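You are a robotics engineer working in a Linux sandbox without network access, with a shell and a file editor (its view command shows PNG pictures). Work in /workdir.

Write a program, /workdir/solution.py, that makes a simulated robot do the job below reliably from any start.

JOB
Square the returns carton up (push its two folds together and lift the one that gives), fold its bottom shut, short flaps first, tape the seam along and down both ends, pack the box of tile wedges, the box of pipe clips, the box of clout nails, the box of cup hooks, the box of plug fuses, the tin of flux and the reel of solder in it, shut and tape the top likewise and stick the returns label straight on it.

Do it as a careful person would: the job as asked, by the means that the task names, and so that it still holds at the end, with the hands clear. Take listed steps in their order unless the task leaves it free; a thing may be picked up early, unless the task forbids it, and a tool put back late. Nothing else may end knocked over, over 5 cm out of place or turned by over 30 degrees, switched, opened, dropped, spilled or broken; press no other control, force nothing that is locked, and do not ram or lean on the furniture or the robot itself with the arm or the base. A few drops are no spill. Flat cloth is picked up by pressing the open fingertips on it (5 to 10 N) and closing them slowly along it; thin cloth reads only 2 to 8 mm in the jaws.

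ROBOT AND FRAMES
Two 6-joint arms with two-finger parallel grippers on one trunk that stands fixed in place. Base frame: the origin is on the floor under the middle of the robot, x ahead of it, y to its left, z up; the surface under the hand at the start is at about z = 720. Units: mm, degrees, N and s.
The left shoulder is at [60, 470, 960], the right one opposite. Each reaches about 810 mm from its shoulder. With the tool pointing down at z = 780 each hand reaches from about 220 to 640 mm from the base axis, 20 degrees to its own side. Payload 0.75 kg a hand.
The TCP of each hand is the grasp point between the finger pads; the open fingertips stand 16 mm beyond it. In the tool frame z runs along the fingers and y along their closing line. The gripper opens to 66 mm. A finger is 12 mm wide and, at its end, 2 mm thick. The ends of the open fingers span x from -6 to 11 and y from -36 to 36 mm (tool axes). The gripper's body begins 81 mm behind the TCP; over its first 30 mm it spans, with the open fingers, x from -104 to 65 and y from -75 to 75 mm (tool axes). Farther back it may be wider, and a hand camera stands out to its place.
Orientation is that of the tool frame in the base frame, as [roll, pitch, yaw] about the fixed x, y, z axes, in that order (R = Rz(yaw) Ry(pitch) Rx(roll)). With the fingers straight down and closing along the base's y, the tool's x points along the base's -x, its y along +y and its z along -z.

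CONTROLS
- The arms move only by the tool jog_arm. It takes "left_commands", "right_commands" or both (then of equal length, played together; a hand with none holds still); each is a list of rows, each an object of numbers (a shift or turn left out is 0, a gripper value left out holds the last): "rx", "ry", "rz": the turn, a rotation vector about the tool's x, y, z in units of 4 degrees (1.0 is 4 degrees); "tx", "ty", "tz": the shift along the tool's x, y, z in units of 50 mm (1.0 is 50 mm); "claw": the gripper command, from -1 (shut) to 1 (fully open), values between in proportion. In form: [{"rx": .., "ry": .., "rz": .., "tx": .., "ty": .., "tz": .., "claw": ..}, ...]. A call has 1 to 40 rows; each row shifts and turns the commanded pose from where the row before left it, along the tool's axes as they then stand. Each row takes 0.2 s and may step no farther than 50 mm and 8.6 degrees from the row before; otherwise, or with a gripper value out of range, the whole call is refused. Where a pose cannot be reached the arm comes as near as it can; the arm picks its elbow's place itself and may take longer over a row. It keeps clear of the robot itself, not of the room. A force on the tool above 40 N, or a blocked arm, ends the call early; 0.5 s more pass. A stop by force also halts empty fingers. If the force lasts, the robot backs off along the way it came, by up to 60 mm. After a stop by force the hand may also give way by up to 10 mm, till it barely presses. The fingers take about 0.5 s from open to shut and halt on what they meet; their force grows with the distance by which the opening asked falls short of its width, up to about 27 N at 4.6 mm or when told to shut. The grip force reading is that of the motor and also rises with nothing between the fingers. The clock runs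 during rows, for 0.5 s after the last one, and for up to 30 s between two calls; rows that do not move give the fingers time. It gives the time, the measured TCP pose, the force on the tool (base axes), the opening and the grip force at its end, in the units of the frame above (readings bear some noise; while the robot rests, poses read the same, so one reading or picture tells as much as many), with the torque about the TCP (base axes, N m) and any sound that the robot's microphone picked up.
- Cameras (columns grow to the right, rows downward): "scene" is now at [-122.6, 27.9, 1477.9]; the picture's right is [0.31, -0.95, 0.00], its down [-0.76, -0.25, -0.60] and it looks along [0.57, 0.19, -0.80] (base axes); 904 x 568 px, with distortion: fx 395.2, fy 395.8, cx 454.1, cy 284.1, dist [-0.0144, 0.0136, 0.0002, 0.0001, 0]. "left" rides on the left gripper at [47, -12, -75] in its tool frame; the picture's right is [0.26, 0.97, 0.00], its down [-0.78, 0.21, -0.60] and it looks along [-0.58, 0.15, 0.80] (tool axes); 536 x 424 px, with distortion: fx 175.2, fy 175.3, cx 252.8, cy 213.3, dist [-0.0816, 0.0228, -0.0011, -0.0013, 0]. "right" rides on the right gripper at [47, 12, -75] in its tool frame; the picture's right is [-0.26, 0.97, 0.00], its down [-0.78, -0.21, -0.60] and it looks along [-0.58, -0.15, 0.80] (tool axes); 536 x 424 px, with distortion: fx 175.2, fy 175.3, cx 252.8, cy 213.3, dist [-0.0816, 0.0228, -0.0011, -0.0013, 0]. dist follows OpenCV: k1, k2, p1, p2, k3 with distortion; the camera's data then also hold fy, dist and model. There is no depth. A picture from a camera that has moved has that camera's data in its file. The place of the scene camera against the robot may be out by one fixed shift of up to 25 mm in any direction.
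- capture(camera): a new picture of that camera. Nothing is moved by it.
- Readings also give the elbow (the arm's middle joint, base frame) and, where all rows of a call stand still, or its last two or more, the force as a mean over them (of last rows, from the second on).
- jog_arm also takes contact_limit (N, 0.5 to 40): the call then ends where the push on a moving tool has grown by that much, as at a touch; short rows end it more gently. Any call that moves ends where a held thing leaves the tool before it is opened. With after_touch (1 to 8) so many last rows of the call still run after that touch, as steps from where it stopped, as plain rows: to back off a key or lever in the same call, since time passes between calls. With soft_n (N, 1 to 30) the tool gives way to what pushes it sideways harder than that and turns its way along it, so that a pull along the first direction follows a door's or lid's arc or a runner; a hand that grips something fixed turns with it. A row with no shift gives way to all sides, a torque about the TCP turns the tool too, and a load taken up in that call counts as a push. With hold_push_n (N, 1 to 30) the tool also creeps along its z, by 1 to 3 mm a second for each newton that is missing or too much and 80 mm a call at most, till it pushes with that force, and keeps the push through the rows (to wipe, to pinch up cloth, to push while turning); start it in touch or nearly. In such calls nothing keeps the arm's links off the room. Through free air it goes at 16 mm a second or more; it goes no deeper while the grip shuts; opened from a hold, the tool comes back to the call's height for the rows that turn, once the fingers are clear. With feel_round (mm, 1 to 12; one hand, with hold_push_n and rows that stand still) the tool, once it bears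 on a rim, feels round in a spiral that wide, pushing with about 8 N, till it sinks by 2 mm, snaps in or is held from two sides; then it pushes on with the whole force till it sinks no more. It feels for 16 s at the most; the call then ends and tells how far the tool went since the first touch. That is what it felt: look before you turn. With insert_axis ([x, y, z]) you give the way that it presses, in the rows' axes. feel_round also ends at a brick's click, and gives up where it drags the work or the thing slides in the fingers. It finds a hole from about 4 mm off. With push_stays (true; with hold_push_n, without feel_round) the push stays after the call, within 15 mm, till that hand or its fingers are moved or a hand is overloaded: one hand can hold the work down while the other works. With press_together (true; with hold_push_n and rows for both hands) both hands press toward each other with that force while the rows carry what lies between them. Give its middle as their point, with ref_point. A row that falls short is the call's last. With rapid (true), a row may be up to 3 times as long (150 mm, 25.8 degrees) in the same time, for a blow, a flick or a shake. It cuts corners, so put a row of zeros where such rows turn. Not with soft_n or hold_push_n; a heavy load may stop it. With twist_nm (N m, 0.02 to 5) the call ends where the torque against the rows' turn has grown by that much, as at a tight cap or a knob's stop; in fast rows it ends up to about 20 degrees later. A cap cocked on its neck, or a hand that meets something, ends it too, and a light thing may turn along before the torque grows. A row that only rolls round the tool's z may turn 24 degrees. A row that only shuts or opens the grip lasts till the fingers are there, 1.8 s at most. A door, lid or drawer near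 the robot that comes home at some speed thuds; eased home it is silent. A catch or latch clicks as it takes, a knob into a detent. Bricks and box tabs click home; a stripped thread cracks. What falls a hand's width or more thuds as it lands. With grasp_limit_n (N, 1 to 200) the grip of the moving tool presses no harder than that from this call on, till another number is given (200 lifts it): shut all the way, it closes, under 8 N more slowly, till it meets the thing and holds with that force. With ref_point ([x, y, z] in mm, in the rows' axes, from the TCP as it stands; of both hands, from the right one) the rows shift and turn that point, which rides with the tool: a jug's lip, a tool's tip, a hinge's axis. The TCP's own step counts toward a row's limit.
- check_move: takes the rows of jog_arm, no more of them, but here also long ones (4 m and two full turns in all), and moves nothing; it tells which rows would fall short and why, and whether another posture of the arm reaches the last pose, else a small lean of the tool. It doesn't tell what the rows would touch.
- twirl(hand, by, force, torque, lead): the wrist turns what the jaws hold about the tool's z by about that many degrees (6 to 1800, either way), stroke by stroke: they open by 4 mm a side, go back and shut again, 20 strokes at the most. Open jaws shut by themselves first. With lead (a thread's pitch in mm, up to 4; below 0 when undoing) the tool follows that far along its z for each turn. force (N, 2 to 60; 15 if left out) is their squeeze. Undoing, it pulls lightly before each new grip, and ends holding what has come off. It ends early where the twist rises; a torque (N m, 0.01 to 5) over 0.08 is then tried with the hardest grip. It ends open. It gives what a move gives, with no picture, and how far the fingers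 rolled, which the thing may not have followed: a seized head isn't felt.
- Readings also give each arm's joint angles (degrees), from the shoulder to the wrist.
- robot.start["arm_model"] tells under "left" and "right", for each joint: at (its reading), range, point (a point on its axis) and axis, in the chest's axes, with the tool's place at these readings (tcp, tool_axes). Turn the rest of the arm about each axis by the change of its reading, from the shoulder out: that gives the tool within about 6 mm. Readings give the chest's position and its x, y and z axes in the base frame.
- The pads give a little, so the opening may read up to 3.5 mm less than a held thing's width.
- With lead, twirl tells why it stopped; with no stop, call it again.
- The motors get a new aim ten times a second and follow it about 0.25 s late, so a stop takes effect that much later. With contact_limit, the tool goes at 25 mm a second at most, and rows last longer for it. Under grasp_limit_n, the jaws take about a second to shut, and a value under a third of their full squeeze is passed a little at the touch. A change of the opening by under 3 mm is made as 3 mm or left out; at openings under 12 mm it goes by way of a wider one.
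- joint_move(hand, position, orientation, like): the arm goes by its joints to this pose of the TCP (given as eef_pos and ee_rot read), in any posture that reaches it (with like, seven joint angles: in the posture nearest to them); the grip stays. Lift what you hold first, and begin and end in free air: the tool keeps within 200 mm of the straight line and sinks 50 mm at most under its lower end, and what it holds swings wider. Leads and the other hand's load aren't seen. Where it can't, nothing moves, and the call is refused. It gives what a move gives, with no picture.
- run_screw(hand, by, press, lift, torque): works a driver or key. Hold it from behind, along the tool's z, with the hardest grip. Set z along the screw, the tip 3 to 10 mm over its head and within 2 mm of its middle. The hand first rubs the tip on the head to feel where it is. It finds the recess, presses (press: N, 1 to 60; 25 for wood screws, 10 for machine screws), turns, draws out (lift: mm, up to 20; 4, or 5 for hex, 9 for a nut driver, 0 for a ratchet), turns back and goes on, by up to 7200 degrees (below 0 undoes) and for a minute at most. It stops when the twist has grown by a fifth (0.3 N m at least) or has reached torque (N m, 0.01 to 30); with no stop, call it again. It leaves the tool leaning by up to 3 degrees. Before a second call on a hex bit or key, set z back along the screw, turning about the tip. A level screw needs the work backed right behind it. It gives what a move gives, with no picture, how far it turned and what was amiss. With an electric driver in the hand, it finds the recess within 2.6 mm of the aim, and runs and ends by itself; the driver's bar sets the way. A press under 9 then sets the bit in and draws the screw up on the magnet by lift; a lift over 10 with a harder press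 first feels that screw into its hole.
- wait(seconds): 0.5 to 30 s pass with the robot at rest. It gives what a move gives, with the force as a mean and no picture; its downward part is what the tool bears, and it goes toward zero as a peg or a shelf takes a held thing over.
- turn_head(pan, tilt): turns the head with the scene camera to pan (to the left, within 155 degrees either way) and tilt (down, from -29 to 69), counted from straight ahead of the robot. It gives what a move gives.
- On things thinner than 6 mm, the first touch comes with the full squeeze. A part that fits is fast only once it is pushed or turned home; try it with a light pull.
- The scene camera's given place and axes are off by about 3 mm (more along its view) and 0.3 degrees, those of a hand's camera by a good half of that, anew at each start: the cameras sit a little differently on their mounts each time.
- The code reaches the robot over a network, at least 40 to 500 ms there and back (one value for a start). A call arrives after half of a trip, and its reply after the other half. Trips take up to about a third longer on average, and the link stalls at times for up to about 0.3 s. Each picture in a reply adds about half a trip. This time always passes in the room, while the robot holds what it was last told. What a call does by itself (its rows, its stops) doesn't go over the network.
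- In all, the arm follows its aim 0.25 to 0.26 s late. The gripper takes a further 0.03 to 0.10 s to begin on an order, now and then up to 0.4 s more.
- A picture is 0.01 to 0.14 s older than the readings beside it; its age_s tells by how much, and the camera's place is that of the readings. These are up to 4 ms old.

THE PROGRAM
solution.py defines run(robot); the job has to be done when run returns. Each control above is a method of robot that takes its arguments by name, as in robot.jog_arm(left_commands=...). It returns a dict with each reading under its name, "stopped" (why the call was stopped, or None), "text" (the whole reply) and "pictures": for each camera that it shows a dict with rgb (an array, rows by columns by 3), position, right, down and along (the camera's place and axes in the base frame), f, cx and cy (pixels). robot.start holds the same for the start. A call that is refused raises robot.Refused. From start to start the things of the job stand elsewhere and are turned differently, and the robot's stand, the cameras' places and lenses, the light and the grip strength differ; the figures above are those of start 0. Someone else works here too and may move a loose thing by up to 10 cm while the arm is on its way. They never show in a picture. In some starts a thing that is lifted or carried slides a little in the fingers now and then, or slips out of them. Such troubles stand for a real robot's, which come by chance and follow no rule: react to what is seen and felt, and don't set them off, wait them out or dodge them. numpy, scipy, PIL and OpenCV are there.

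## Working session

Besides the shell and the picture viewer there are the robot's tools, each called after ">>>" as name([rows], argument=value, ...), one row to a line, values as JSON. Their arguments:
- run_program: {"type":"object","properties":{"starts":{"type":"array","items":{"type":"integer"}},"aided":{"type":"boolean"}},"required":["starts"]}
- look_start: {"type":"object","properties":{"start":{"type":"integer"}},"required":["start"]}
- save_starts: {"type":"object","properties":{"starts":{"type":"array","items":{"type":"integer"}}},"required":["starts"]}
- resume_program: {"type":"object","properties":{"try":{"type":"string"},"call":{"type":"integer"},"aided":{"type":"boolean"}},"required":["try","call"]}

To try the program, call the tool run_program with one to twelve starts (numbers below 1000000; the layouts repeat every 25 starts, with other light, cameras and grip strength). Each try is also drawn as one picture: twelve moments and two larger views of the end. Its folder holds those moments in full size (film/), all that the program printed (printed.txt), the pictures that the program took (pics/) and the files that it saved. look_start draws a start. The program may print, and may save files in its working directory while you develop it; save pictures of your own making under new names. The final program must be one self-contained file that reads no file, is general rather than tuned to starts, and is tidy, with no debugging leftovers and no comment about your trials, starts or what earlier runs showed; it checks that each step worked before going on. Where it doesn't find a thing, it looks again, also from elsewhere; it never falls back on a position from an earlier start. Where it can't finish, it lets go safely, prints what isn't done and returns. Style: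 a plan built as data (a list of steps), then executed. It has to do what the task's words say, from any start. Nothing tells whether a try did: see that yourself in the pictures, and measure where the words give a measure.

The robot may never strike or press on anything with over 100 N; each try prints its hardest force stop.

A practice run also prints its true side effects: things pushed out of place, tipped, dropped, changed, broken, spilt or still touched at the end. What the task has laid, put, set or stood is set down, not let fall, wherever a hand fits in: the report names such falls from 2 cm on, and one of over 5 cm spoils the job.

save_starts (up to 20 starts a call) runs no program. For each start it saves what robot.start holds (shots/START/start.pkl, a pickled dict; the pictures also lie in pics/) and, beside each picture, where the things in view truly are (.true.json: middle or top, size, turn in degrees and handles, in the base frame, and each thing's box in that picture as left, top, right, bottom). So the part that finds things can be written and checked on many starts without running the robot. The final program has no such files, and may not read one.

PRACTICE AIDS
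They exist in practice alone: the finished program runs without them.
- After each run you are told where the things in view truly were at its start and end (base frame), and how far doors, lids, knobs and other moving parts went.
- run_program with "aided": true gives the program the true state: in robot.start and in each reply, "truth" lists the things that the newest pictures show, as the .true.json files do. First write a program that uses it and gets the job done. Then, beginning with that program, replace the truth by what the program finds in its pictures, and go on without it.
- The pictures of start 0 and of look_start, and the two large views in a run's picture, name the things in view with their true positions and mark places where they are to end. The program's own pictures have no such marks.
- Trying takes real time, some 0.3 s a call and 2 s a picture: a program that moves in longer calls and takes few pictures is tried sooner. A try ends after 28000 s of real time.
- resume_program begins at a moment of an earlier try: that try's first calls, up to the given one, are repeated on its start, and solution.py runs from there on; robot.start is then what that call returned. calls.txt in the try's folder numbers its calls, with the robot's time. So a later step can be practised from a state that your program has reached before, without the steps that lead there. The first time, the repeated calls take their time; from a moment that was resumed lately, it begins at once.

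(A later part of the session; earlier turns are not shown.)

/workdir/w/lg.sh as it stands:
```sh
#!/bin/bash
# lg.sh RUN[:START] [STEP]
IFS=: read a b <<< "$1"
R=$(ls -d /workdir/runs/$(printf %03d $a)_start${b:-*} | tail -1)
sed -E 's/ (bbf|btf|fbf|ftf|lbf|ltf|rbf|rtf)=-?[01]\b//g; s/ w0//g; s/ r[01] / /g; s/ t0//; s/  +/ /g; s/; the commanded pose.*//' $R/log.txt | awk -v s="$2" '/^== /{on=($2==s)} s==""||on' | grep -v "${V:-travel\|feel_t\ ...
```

```bash
cd /workdir; cat src/k_flaps.py
```

```text
# ---------------------------------------------------------------- folding flaps

# A crease springs back by two fifths, so a short flap is tucked far in to stay out of the long flaps' way.
TUCKED, HELD, SPRUNG = 140, 105, 53


def flap_stations(carton, flap, way, blocks, along=0, later=()):
    """Shut fingers on a flap, for each fold, reach from the crease, gap and force of a way. They end clear of later blocks.

    Fingers that push an upright flap overhang it and bear on its edge. That presses the light carton down."""
    hinge = carton.hinge(flap)
    leans, tilts, rolls = family(range(-20, 61, 10), range(-60, 61, 10), range(0, 360, 90)).T
    R = hinge.R @ np.array([rot_x(tilt) @ rot_y(lean) @ DOWN @ rot_z(roll) for lean, tilt, roll in zip(leans, tilts, rolls)])
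    stations, centring = [], 50 * (flap in LONG) * np.sin(np.radians(tilts))[:, None] * hinge.R[:, 1]
    for fold, reach, gap, force in way:
        axes, board = carton.flap(flap, fold), [carton.flap_block(flap, fold)]
        avoid = [*carton.blocks(but=[flap]), *blocks, *(board if gap > 20 else ()), *(later if fold == way[-1][0] else ())]
        aside = way[-1][0] == 0 or flap in LONG and fold == 90
        steepest = 10 * (fold > 20) if flap == RIGHT else -10
        barred = leans > steepest if force and fold < 40 else (leans < (40 if flap == LEFT else 30)) & aside
        stations.append(Station(tips_at(axes @ (4 + gap, along, reach) + centring, R), SHUT, -force * axes.R[:, 0], avoid, board,
                                np.where(barred, np.inf, np.abs(tilts) / 100 + np.minimum(rolls, 1) * (way[-1][0] == TUCKED))))
    return stations


def folding(flap, last):
    """The way of fingers that fold a flap. Where the flap comes to lie on something, they end pressing the carton down."""
    reaches, forces = {90: ((55, 55), (3, 8, 9, 18)), HELD: ((60, 30), (2, 4.5, 7, 15)), TUCKED: ((64, 45), (2, 4.5, 5, 5.5))}[last]
    folds = [*range(0, 90, 15), *(np.linspace(90, last, 4) if flap in SHORT else (82, 90))]
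    way = [(fold, np.interp(fold, (55, 100), reaches), 12 * (fold == 0), np.interp(fold, (0, 15, 82, last), forces)) for fold in folds]
    return [(0, reaches[0], gap, 0) for gap in (55, 35)] + way


def check_folded(bench, side, flap, fold):
    """Feels whether a hand has got its flap as far as it should."""
    out, _, up = bench.carton.hinge(flap).local(bench.arms[side].pose @ (TIP * Z))
    if not -16 < math.degrees(math.atan2(4 - out, up)) % 360 - fold < (12 if flap in LONG else 25):
        raise Trouble('a flap does not go down')


def check_unmoved(bench, view):
    """Fingers that went their way have folded the flaps, unless the carton has gone with them."""
    before = bench.carton.pose
    bench.follow_carton(view)
    if norm(bench.carton.pose.p - before.p) > 30:
        raise Trouble('the carton has slid away from the fingers')


def fold_short_flaps(bench, last, along=0, later=()):
    """Tucks the near flap in and folds the far one, and holds them till their creases have set. Returns the hands' paths.

    Hands that sink between the long flaps sway a little, to slip off an edge that they may have met."""
    carton = bench.carton
    paths = with_room(bench, lambda blocks: bench.plan_both(
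        flap_stations(carton, NEAR, folding(NEAR, TUCKED), blocks),
        flap_stations(carton, FAR, folding(FAR, last), blocks, along, later), turn=15))
    bench.reach_for(*paths)
    bench.tread(paths, 1, -2, 6)
    bench.follow(6, **{path.side: [moved(path.side, path.knots[-3:-2], sway * carton.pose.R[:, 1])[0] for sway in (11, -11, 0)]
                       for path in paths[:1 + (last == TUCKED)]})
    bench.tread(paths, -2, None, 6)
    check_folded(bench, 'left', NEAR, TUCKED)
    check_folded(bench, 'right', FAR, last)
    bench.call('wait', seconds=26)
    return paths


def sweep(carton, flap):
    return [carton.flap_block(flap, fold) for fold in range(15, 91, 15)]


def fold_long_flap(bench, side, flap, places, later=()):
    """Folds a long flap at the first of some places along it where the hand has room. Returns the hand's path."""
    for along in places:
        with suppress(OutOfReach):
            path = bench.plan(side, flap_stations(bench.carton, flap, folding(flap, 90), bench.things(), along, later), turn=15)
            break
    else:
        raise OutOfReach(f'the {side} hand cannot get at its long flap')
    bench.reach_for(path)
    bench.tread([path], 1, None, 6)
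    check_folded(bench, side, flap, 90)
    return path


def fold_long_flaps(bench, places, way_out):
    """The left hand folds its flap and holds the carton by it. The right one then takes a way out and folds the other."""
    carton = bench.carton
    carton.folds.update(dict.fromkeys(SHORT, 90))
    left = fold_long_flap(bench, 'left', LEFT, places, sweep(carton, RIGHT))
    carton.folds[LEFT] = 90
    check_unmoved(bench, bench.capture('scene'))
    carton.folds[LEFT] = SPRUNG
    bench.follow(10, right=way_out)
    right = fold_long_flap(bench, 'right', RIGHT, (0, 25))
    carton.folds[RIGHT] = SPRUNG
    bench.call('wait', seconds=25)
    for path in (right, left):
        bench.retreat(path)
        bench.rest(path.side)
    check_unmoved(bench, bench.look())


def sight_flaps(bench):
    """Notes which of the long flaps have kept a fold."""
    carton, view = bench.carton, bench.look()
    fits = [bench.sight_carton(view, shape=shape) for shape in family((0, SPRUNG), (0, SPRUNG))]
    seen = max(fits, key=lambda f: (max(f.shape) < 75, f.weight))
    carton.pose = seen.pose
    carton.folds.update({flap: SPRUNG * (fold > 35) for flap, fold in zip(LONG, seen.shape)})


def fold_bottom(bench):
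    """The empty carton needs a finger behind it while the first long flap is pushed."""
    carton = bench.carton
    if carton.folds[NEAR]:
        sight_flaps(bench)
    keep_site(bench, 0)
    if not carton.folds[NEAR]:
        bench.retreat(*fold_short_flaps(bench, TUCKED))
        carton.folds.update(dict.fromkeys(SHORT, 90))
        check_unmoved(bench, bench.look())
    backing = bench.plan('right', flap_stations(carton, RIGHT, [(0, 30, gap, 0) for gap in (45, 22, -1)], bench.things()))
    bench.reach_for(backing)
    bench.tread([backing], 1, None, 6)
    fold_long_flaps(bench, (0,), backing.knots[::-1])


def hold_far_flap(bench):
    """Folds the top's short flaps, and pins the carton by the far one where the fingertips stick. Returns their way out."""
    carton, along = bench.carton, -35
    if carton.folds[NEAR]:
        far = bench.plan('right', flap_stations(carton, FAR, folding(FAR, HELD), bench.things(), along, sweep(carton, LEFT)), turn=15)
        bench.reach_for(far)
        bench.tread([far], 1, None, 6)
        check_folded(bench, 'right', FAR, HELD)
    else:
        near, far = fold_short_flaps(bench, HELD, along, sweep(carton, LEFT))
        bench.retreat(near)
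    bench.follow(6, right=[Knot(bench.right.q, None, -18 * Z)])
    way_out = slack(far.knots[-1:])
    for shift in ((0, 0, 35), (-5, 10, 25), (-5, 10, 30), (0, 10, 30)):
        way_out += moved('right', way_out[-1:], carton.pose.R @ shift)
    return way_out


def fold_top(bench):
    """Over the wares only the near short flap can be tucked in; the far one is held down till a long flap covers it.

    That flap is pushed close to the hold, or the carton would swing round it."""
    carton = bench.carton
    if carton.folds[NEAR]:
        sight_flaps(bench)
    keep_site(bench, 2)
    way_out = [] if carton.folds[LEFT] or carton.folds[RIGHT] else hold_far_flap(bench)
    fold_long_flaps(bench, (-45, -30, -15, 0), way_out)


def check_flaps(bench):
    sight_flaps(bench)
    if not all(bench.carton.folds.values()):
        raise Trouble('a long flap has not kept its fold')


# ---------------------------------------------------------------- moving the carton between both hands

def squeezing_paths(bench, blocks, height, start, way, force):
    """Open fingertips press on both long walls and take the axes between them from a start along a way."""
    hull = bench.carton.hull()
    moments = [(start, 35, 0), (start, 10, 0), *((axes, 0, force) for axes in (start, *way)), (way[-1], 10, 0), (way[-1], 35, 0)]
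    slopes, rolls = family(range(-50, 51, 10), (0, 180)).T

    def stations(s):
        R = np.array([rot_x(s * slope) @ frame(-s * Y, y=X) @ rot_z(roll) for slope, roll in zip(slopes, rolls)])
        return [Station(axes @ tips_at((0, s * (HALF_WIDTH + 2 + gap), 0), R), OPEN, -s * push * axes.R[:, 1], blocks + [TOP],
                        [Block(axes.ahead(hull.half[2] - height), hull.half)], np.abs(slopes) / 60)
                for axes, gap, push in moments]

    return bench.plan_both(stations(-1), stations(1), turn=26 if len(way) > 4 else None)


def turn_over(bench):
    """Turns the carton upright between both hands. Even if they are stopped while setting it down, they leave sideways."""
    carton, site, height = bench.carton, work_sites(bench)[1], 105

    def paths_for(blocks):
        start, end = carton.pose.shifted(height * Z), site.shifted((carton.top - height) * Z)
        plans = []
        for sense in (1, -1):
            way = [start.shifted(up * Z) for up in (40, 80)]
            way += [carton.pose.toward(site, angle / 180) @ Pose(215 * Z, rot_y(sense * angle)) for angle in range(0, 181, 15)]
            way += [end @ Pose(up * Z, rot_y(180)) for up in (90, 50, 20, 5)]
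            with suppress(OutOfReach):
                plans.append(squeezing_paths(bench, blocks, height, start, way, 12))
        if not plans:
            raise OutOfReach('the hands cannot turn the carton over')
        return min(plans, key=lambda paths: sum(path.cost for path in paths))

    if carton.top == UPRIGHT:
        return keep_site(bench, 1)
    bench.review()
    make_room(bench, ground(Carton(site, UPRIGHT).body(), 15))
    paths = with_room(bench, paths_for)
    bench.reach_for(*paths)
    bench.tread(paths, 1, -6, 10, 4)
    bench.carton = Carton(site, UPRIGHT)
    bench.reserved = joined(ground(bench.carton.body(), 35), *(ground(box, 45) for box in bench.gun.blocks()))
    with suppress(Trouble):
        bench.tread(paths, -6, -1, 8, 4)
    bench.left.trail, bench.right.trail = [], []
    bench.tread(paths, -1, None, 10, 4)


def draw(bench, goal):
    """Draws the open carton along its seam, with the fingertips inside its far wall."""
    start = bench.carton.pose
    leans, tilts, rolls = family(range(25, 51, 5), range(-24, 25, 8), (0, 180)).T
    R = np.array([rot_x(tilt) @ rot_y(lean) @ PLUMB @ rot_z(roll) for lean, tilt, roll in zip(leans, tilts, rolls)])
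    way = [(-85, 215, 0), (-85, 150, 0), (-98, 86, 0), (-114, 86, 6)]
    stations = []
    for pose, (x, z, force) in zip([start] * 4 + [goal] * 4, way + way[::-1]):
        there = Carton(pose, UPRIGHT)
        avoid = [there.flap_block(flap) for flap in (NEAR, *LONG)] if force else there.blocks()
        stations.append(Station(pose @ tips_at((x, 0, z), R), 40, -force * pose.R[:, 0], avoid + bench.things(), there.blocks(),
                                np.abs(tilts) / 30))
    side = min(SIDES, key=lambda side: bench.rate(side, stations).min())
    path = bench.plan(side, stations)
    bench.reach_for(path)
    bench.tread([path], 1, None, 8)
    bench.carton.pose = goal
    bench.follow_carton(bench.look())


def slide(bench, site):
    """Slides the carton between both hands. Bottom up and empty, a firm squeeze would skew it; full, it slips lengthwise."""
    carton = bench.carton
    height, force = (75, 14) if carton.top == UPRIGHT else (120, 4)
    make_room(bench, joined(*(ground(Carton(carton.pose.toward(site, f), UPRIGHT).body(), 5) for f in (0.5, 1))))
    along = carton.pose.local(site.p)[0]
    if along < -20 and carton.top == UPRIGHT and not any(carton.folds.values()):
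        with suppress(OutOfReach):
            draw(bench, carton.pose @ slid(along, 0, 0))
    start, end = carton.pose.shifted(height * Z), site.shifted(height * Z)
    paths = with_room(bench, lambda blocks: squeezing_paths(bench, blocks, height, start, [start.toward(end, 0.5), end], force))
    bench.reach_for(*paths)
    bench.tread(paths, 1, None, 8, 4)
    carton.pose = site


def off_site(bench, number, leeway):
    site, pose = work_sites(bench)[number], bench.carton.pose
    return norm(site.p - pose.p) > leeway or site.angle_to(pose) > leeway / 3


def keep_site(bench, number, *things):
    """Looks at the table, and slides the carton to one of its sites unless it stands there."""
    bench.review(*things)
    if off_site(bench, number, 27):
        slide(bench, work_sites(bench)[number])
        bench.review(*things)


def check_site(bench, number):
    bench.review()
    if off_site(bench, number, 45):
        raise Trouble('the carton does not stand where it should')
```

```bash
cd /workdir; V=zzz W=190 w/lg.sh 115:264 16 | head -n 130
```

```text
== 16 fold the top shut n=386 t=1054 cpu=113
 [387s] C 450,20,772 y-28 t90 bw=92
 carton 416,-57,152 -> 416,-57,153 q0.86
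388 travel L 259,27,898 e 1,2,-1 F 0,2,1 w66
389 grip L 262,26,898 e 3,1,-1 F -3,4,0
390 travel R 556,-173,893 e -1,-1,-1 F -4,-4,0 w66
391 grip R 558,-173,893 e 1,0,-2 F -3,-1,0
392 fold_short_flaps L 356,-16,831 e 9,5,5 F 7,-8,3 R 468,-122,821 e -13,8,-15 r2 F -6,-1,4
393 fold_short_flaps L 350,-14,822 e 3,7,-4 F -2,7,4
394 fold_short_flaps L 343,-12,808 e 6,4,5 F 8,-9,0 R 472,-126,818 e -13,6,-13 r2 F -11,0,12
396 hold_far_flap L 260,29,902 e 2,3,3 F 3,-6,0
397 hold_far_flap R 472,-126,818 e 0,0,0 F 5,2,29
398 travel L 522,56,889 e 2,2,-4 F -4,4,0
399 fold_long_flap L 498,7,802 e 30,44,-37 r5 F -1,12,4
!! fold the top shut: a flap does not go down
401 back_out R 556,-172,892 e -2,0,-2 F -5,-4,0
402 travel R 316,-468,1053 e -1,1,0 F 3,0,1
403 back_out L 520,55,899 e 0,1,6 F 6,-6,0
404 travel L 318,474,1051 e 3,1,-2 F 3,0,1
 [405s] C 435,-28,772 y-24 t90 bw=89 rtf=81
 carton 416,-57,153 -> 401,-105,156 7,-3 q0.77
 carton 416,-57,153 -> 401,-105,156 8,45 q0.67
 carton 416,-57,153 -> 401,-100,159 46,-7 q0.66
 carton 416,-57,153 -> 401,-105,156 32,64 q0.68
 [406s] C 435,-28,772 y-24 t90 bw=89 rtf=81
 carton 401,-105,156 -> 399,-109,157 q0.65
 carton 401,-105,156 -> 399,-109,158 q0.67
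 carton 401,-105,156 -> 399,-108,157 q0.66
 carton 401,-105,156 -> 399,-108,158 q0.65
 carton 401,-105,156 -> 292,-162,131 q-0.00
 carton 401,-105,156 -> 400,-106,156 7,1 q0.78
407 travel L 452,21,805 e -3,2,0 F -5,3,2
408 grip L 454,21,806 e -2,2,1 F -2,1,0 w66
409 travel R 343,-235,801 e -1,-2,0 F 1,-1,1
410 grip R 343,-235,800 e -1,-2,0 F 1,-1,1 w66
411 slide L 476,66,809 e 0,1,3 F 6,-3,-4 w66 R 346,-177,798 e -1,0,-3 F 1,1,-4 w66
412 travel L 317,471,1054 e 1,-1,1 F 4,0,1 w66
413 travel R 317,-469,1050 e 0,0,-2 F 1,0,-2 w66
 [414s] C 460,12,772 y-28 t90 bw=89
 carton 412,-55,152 -> 418,-66,154 q0.69
 carton 412,-55,152 -> 418,-66,154 q0.71
 carton 412,-55,152 -> 419,-65,153 q0.70
 carton 412,-55,152 -> 449,-21,-152 q0.44
 carton 412,-55,152 -> 331,-101,151 q-0.04
 carton 412,-55,152 -> 421,-63,152 7,0 q0.83
415 travel R 558,-178,892 e -4,-1,-3 F -6,-3,0 w66
416 grip R 559,-177,891 e -3,0,-4 F -4,-3,0
417 hold_far_flap R 474,-135,818 e -9,0,-13 r2 F -9,0,11
418 hold_far_flap R 474,-135,817 e 0,0,-1 F 0,0,28
419 travel L 501,62,890 e 2,1,-3 F -4,3,0 w66
420 grip L 504,62,892 e 5,1,-1 F -2,1,0
421 fold_long_flap L 490,11,836 e 44,40,-3 r5 F 7,11,23
!! fold the top shut: a flap does not go down
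422 back_out R 561,-177,893 e -1,0,-2 F -5,-4,0
423 travel R 318,-468,1051 e 1,1,-1 F 3,1,1
424 back_out L 500,61,898 e 1,0,5 F 5,-6,0
425 travel L 318,471,1051 e 2,-1,-2 F 3,0,2
 [426s] C 440,-20,772 y-25 t90 bw=88 rtf=88
 carton 421,-63,152 -> 402,-97,155 12,0 q0.79
 carton 421,-63,152 -> 402,-97,155 12,28 q0.69
 carton 421,-63,152 -> 405,-92,158 44,-8 q0.72
 carton 421,-63,152 -> 403,-97,155 12,106 q0.80
 [427s] C 440,-20,772 y-25 t90 bw=88 rtf=88
 carton 402,-97,155 -> 403,-98,156 q0.56
 carton 402,-97,155 -> 403,-101,158 q0.57
 carton 402,-97,155 -> 403,-99,157 q0.56
 carton 402,-97,155 -> 442,-74,180 q0.30
 carton 402,-97,155 -> 312,-119,149 q0.03
 carton 402,-97,155 -> 403,-97,155 12,0 q0.80
428 travel L 459,28,800 e 0,1,-5 F -5,2,2
429 grip L 461,28,801 e 2,0,-4 F -3,1,0 w66
430 travel R 345,-225,799 e 0,-2,-2 F 1,-1,2
431 grip R 345,-226,797 e 0,-3,-3 F 1,0,0 w66
432 slide L 475,65,808 e -1,-1,3 F 6,-4,-3 w66 R 346,-179,798 e 0,-1,-2 F 0,1,-4 w66
433 travel L 316,474,1055 e 1,1,2 F 2,-1,1 w66
434 travel R 315,-466,1056 e -2,2,4 F 1,0,-2 w66
 [435s] C 462,12,772 y-29 t90 bw=88
 carton 412,-55,152 -> 419,-64,154 q0.59
 carton 412,-55,152 -> 463,-85,157 q0.53
 carton 412,-55,152 -> 419,-63,153 q0.60
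 carton 412,-55,152 -> 450,-20,-152 q0.43
 carton 412,-55,152 -> 321,-93,148 q-0.02
 carton 412,-55,152 -> 421,-62,152 12,0 q0.81
436 travel R 566,-173,893 e 3,2,-2 F -6,-4,0 w66
437 grip R 568,-173,893 e 5,3,-2 F -2,-2,1
438 hold_far_flap R 473,-130,818 e -11,4,-13 r2 F -9,1,12
439 hold_far_flap R 473,-130,818 e 0,0,0 F 2,2,27
!! fold the top shut: the left hand cannot get at its long flap
440 back_out R 563,-176,894 e 0,-1,-1 F -6,-4,0
441 travel R 315,-470,1050 e -1,-2,-2 F 4,0,0
 [442s] C 465,11,772 y-28 t90 bw=88
 carton 421,-62,152 -> 424,-63,153 11,0 q0.81
 carton 421,-62,152 -> 424,-63,153 11,60 q0.73
 carton 421,-62,152 -> 426,-62,152 62,0 q0.80
 carton 421,-62,152 -> 426,-62,152 62,56 q0.69
 [443s] C 465,11,772 y-28 t90 bw=88
 carton 424,-63,153 -> 425,-65,154 q0.59
 carton 424,-63,153 -> 424,-68,156 q0.61
 carton 424,-63,153 -> 422,-67,156 q0.61
 carton 424,-63,153 -> 425,-64,153 q0.57
 carton 424,-63,153 -> 326,-95,151 q-0.04
 carton 424,-63,153 -> 424,-63,153 12,0 q0.81
444 travel R 565,-176,894 e -2,1,-1 F -6,-4,1
445 hold_far_flap R 481,-132,818 e -6,4,-13 r2 F -11,-2,12
446 hold_far_flap R 482,-132,817 e 0,-1,-1 F -10,-8,25
!! fold the top shut: the left hand cannot get at its long flap
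447 back_out R 567,-177,893 e 1,-1,-1 F -7,-4,-1
448 travel R 314,-466,1052 e -3,2,-1 F 3,0,1
 [449s] C 472,9,772 y-27 t90 bw=88
 carton 424,-63,153 -> 436,-67,154 12,0 q0.83
 carton 424,-63,153 -> 433,-67,154 11,58 q0.73
 carton 424,-63,153 -> 435,-65,153 62,0 q0.80
 carton 424,-63,153 -> 436,-66,153 53,68 q0.73
 [450s] C 472,9,772 y-27 t90 bw=88
 carton 436,-67,154 -> 433,-68,155 q0.59
 carton 436,-67,154 -> 459,-80,156 q0.54
 carton 436,-67,154 -> 431,-68,154 q0.61
 carton 436,-67,154 -> 465,-21,-152 q0.45
 carton 436,-67,154 -> 336,-94,146 q-0.05
 carton 436,-67,154 -> 433,-66,153 12,0 q0.82
451 travel R 578,-178,891 e 1,4,-4 F -6,-4,0
452 hold_far_flap R 486,-132,817 e -10,6,-14 r2 F -9,1,11
453 hold_far_flap R 486,-132,817 e 0,0,0 F -3,-1,27
!! fold the top shut: the left hand cannot get at its long flap
454 back_out R 580,-183,894 e 3,-1,-1 F -7,-3,0
455 travel R 314,-468,1051 e -3,1,-1 F 3,1,1
!! FAILED at 16
```

```bash
cd /workdir; ls runs/115_start264/pics | tail -n 30; ls runs/115_start264 runs/115_start264/film; python3 w/z.py 115:264 3 420 420 415,-70,830 387 405 414 426 435 449
```

```text
405_scene.json
405_scene.png
411_scene.json
411_scene.png
419_scene.json
419_scene.png
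420_scene.json
420_scene.png
421_scene.json
421_scene.png
440_scene.json
440_scene.png
441_scene.json
441_scene.png
449_scene.json
449_scene.png
461_scene.json
461_scene.png
462_scene.json
462_scene.png
470_scene.json
470_scene.png
477_scene.json
477_scene.png
478_scene.json
478_scene.png
484_scene.json
484_scene.png
485_scene.json
485_scene.png
runs/115_start264:
c006_scene.pkl
c008_left.pkl
c010_left.pkl
c012_left.pkl
c014_left.pkl
c016_left.pkl
c018_left.pkl
c020_left.pkl
c022_left.pkl
c024_left.pkl
c026_left.pkl
c028_left.pkl
c030_left.pkl
c033_right.pkl
c035_right.pkl
c037_right.pkl
c039_right.pkl
c041_right.pkl
c043_right.pkl
c045_right.pkl
c047_right.pkl
c049_right.pkl
c051_right.pkl
c053_right.pkl
c055_right.pkl
c057_scene.pkl
c058_scene.pkl
c059_scene.pkl
c062_left.pkl
c064_left.pkl
c074_scene.pkl
c077_left.pkl
c079_left.pkl
c089_scene.pkl
c090_scene.pkl
c091_scene.pkl
c099_scene.pkl
c100_scene.pkl
c101_scene.pkl
c102_scene.pkl
c123_scene.pkl
c126_left.pkl
c128_scene.pkl
c138_scene.pkl
c139_scene.pkl
c151_scene.pkl
c156_scene.pkl
c165_scene.pkl
c166_scene.pkl
c167_scene.pkl
c173_right.pkl
c176_right.pkl
c180_scene.pkl
c183_scene.pkl
c207_scene.pkl
c210_right.pkl
c212_scene.pkl
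c222_scene.pkl
c223_scene.pkl
c225_left.pkl
c227_left.pkl
c237_scene.pkl
c238_scene.pkl
c241_left.pkl
c243_left.pkl
c253_scene.pkl
c254_scene.pkl
c257_left.pkl
c259_left.pkl
c269_scene.pkl
c270_scene.pkl
c273_left.pkl
c275_left.pkl
c285_scene.pkl
c286_scene.pkl
c289_left.pkl
c291_left.pkl
c301_scene.pkl
c304_left.pkl
c307_left.pkl
c309_scene.pkl
c311_left.pkl
c314_left.pkl
c317_left.pkl
c319_left.pkl
c329_scene.pkl
c330_scene.pkl
c333_left.pkl
c335_left.pkl
c343_scene.pkl
c346_left.pkl
c352_scene.pkl
c355_left.pkl
c358_left.pkl
c360_left.pkl
c370_scene.pkl
c371_scene.pkl
c377_scene.pkl
c385_scene.pkl
c386_scene.pkl
c387_scene.pkl
c405_scene.pkl
c406_scene.pkl
c414_scene.pkl
c426_scene.pkl
c427_scene.pkl
c435_scene.pkl
c442_scene.pkl
c443_scene.pkl
c449_scene.pkl
c450_scene.pkl
calls.txt
film
film.png
log.txt
pics
printed.txt
solution.py
state00.pk
state01.pk
state02.pk
state03.pk
state04.pk
state05.pk
state06.pk
state07.pk
state08.pk
state09.pk
state10.pk
state11.pk
state12.pk
state13.pk
state14.pk
state15.pk
state16.pk
texts.txt

runs/115_start264/film:
00_0s.png
01_105s.png
02_265s.png
03_492s.png
04_639s.png
05_769s.png
06_926s.png
07_1010s.png
08_1054s.png
09_1181s.png
10_1288s.png
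11_1342s.png
(840, 1260, 3)
```

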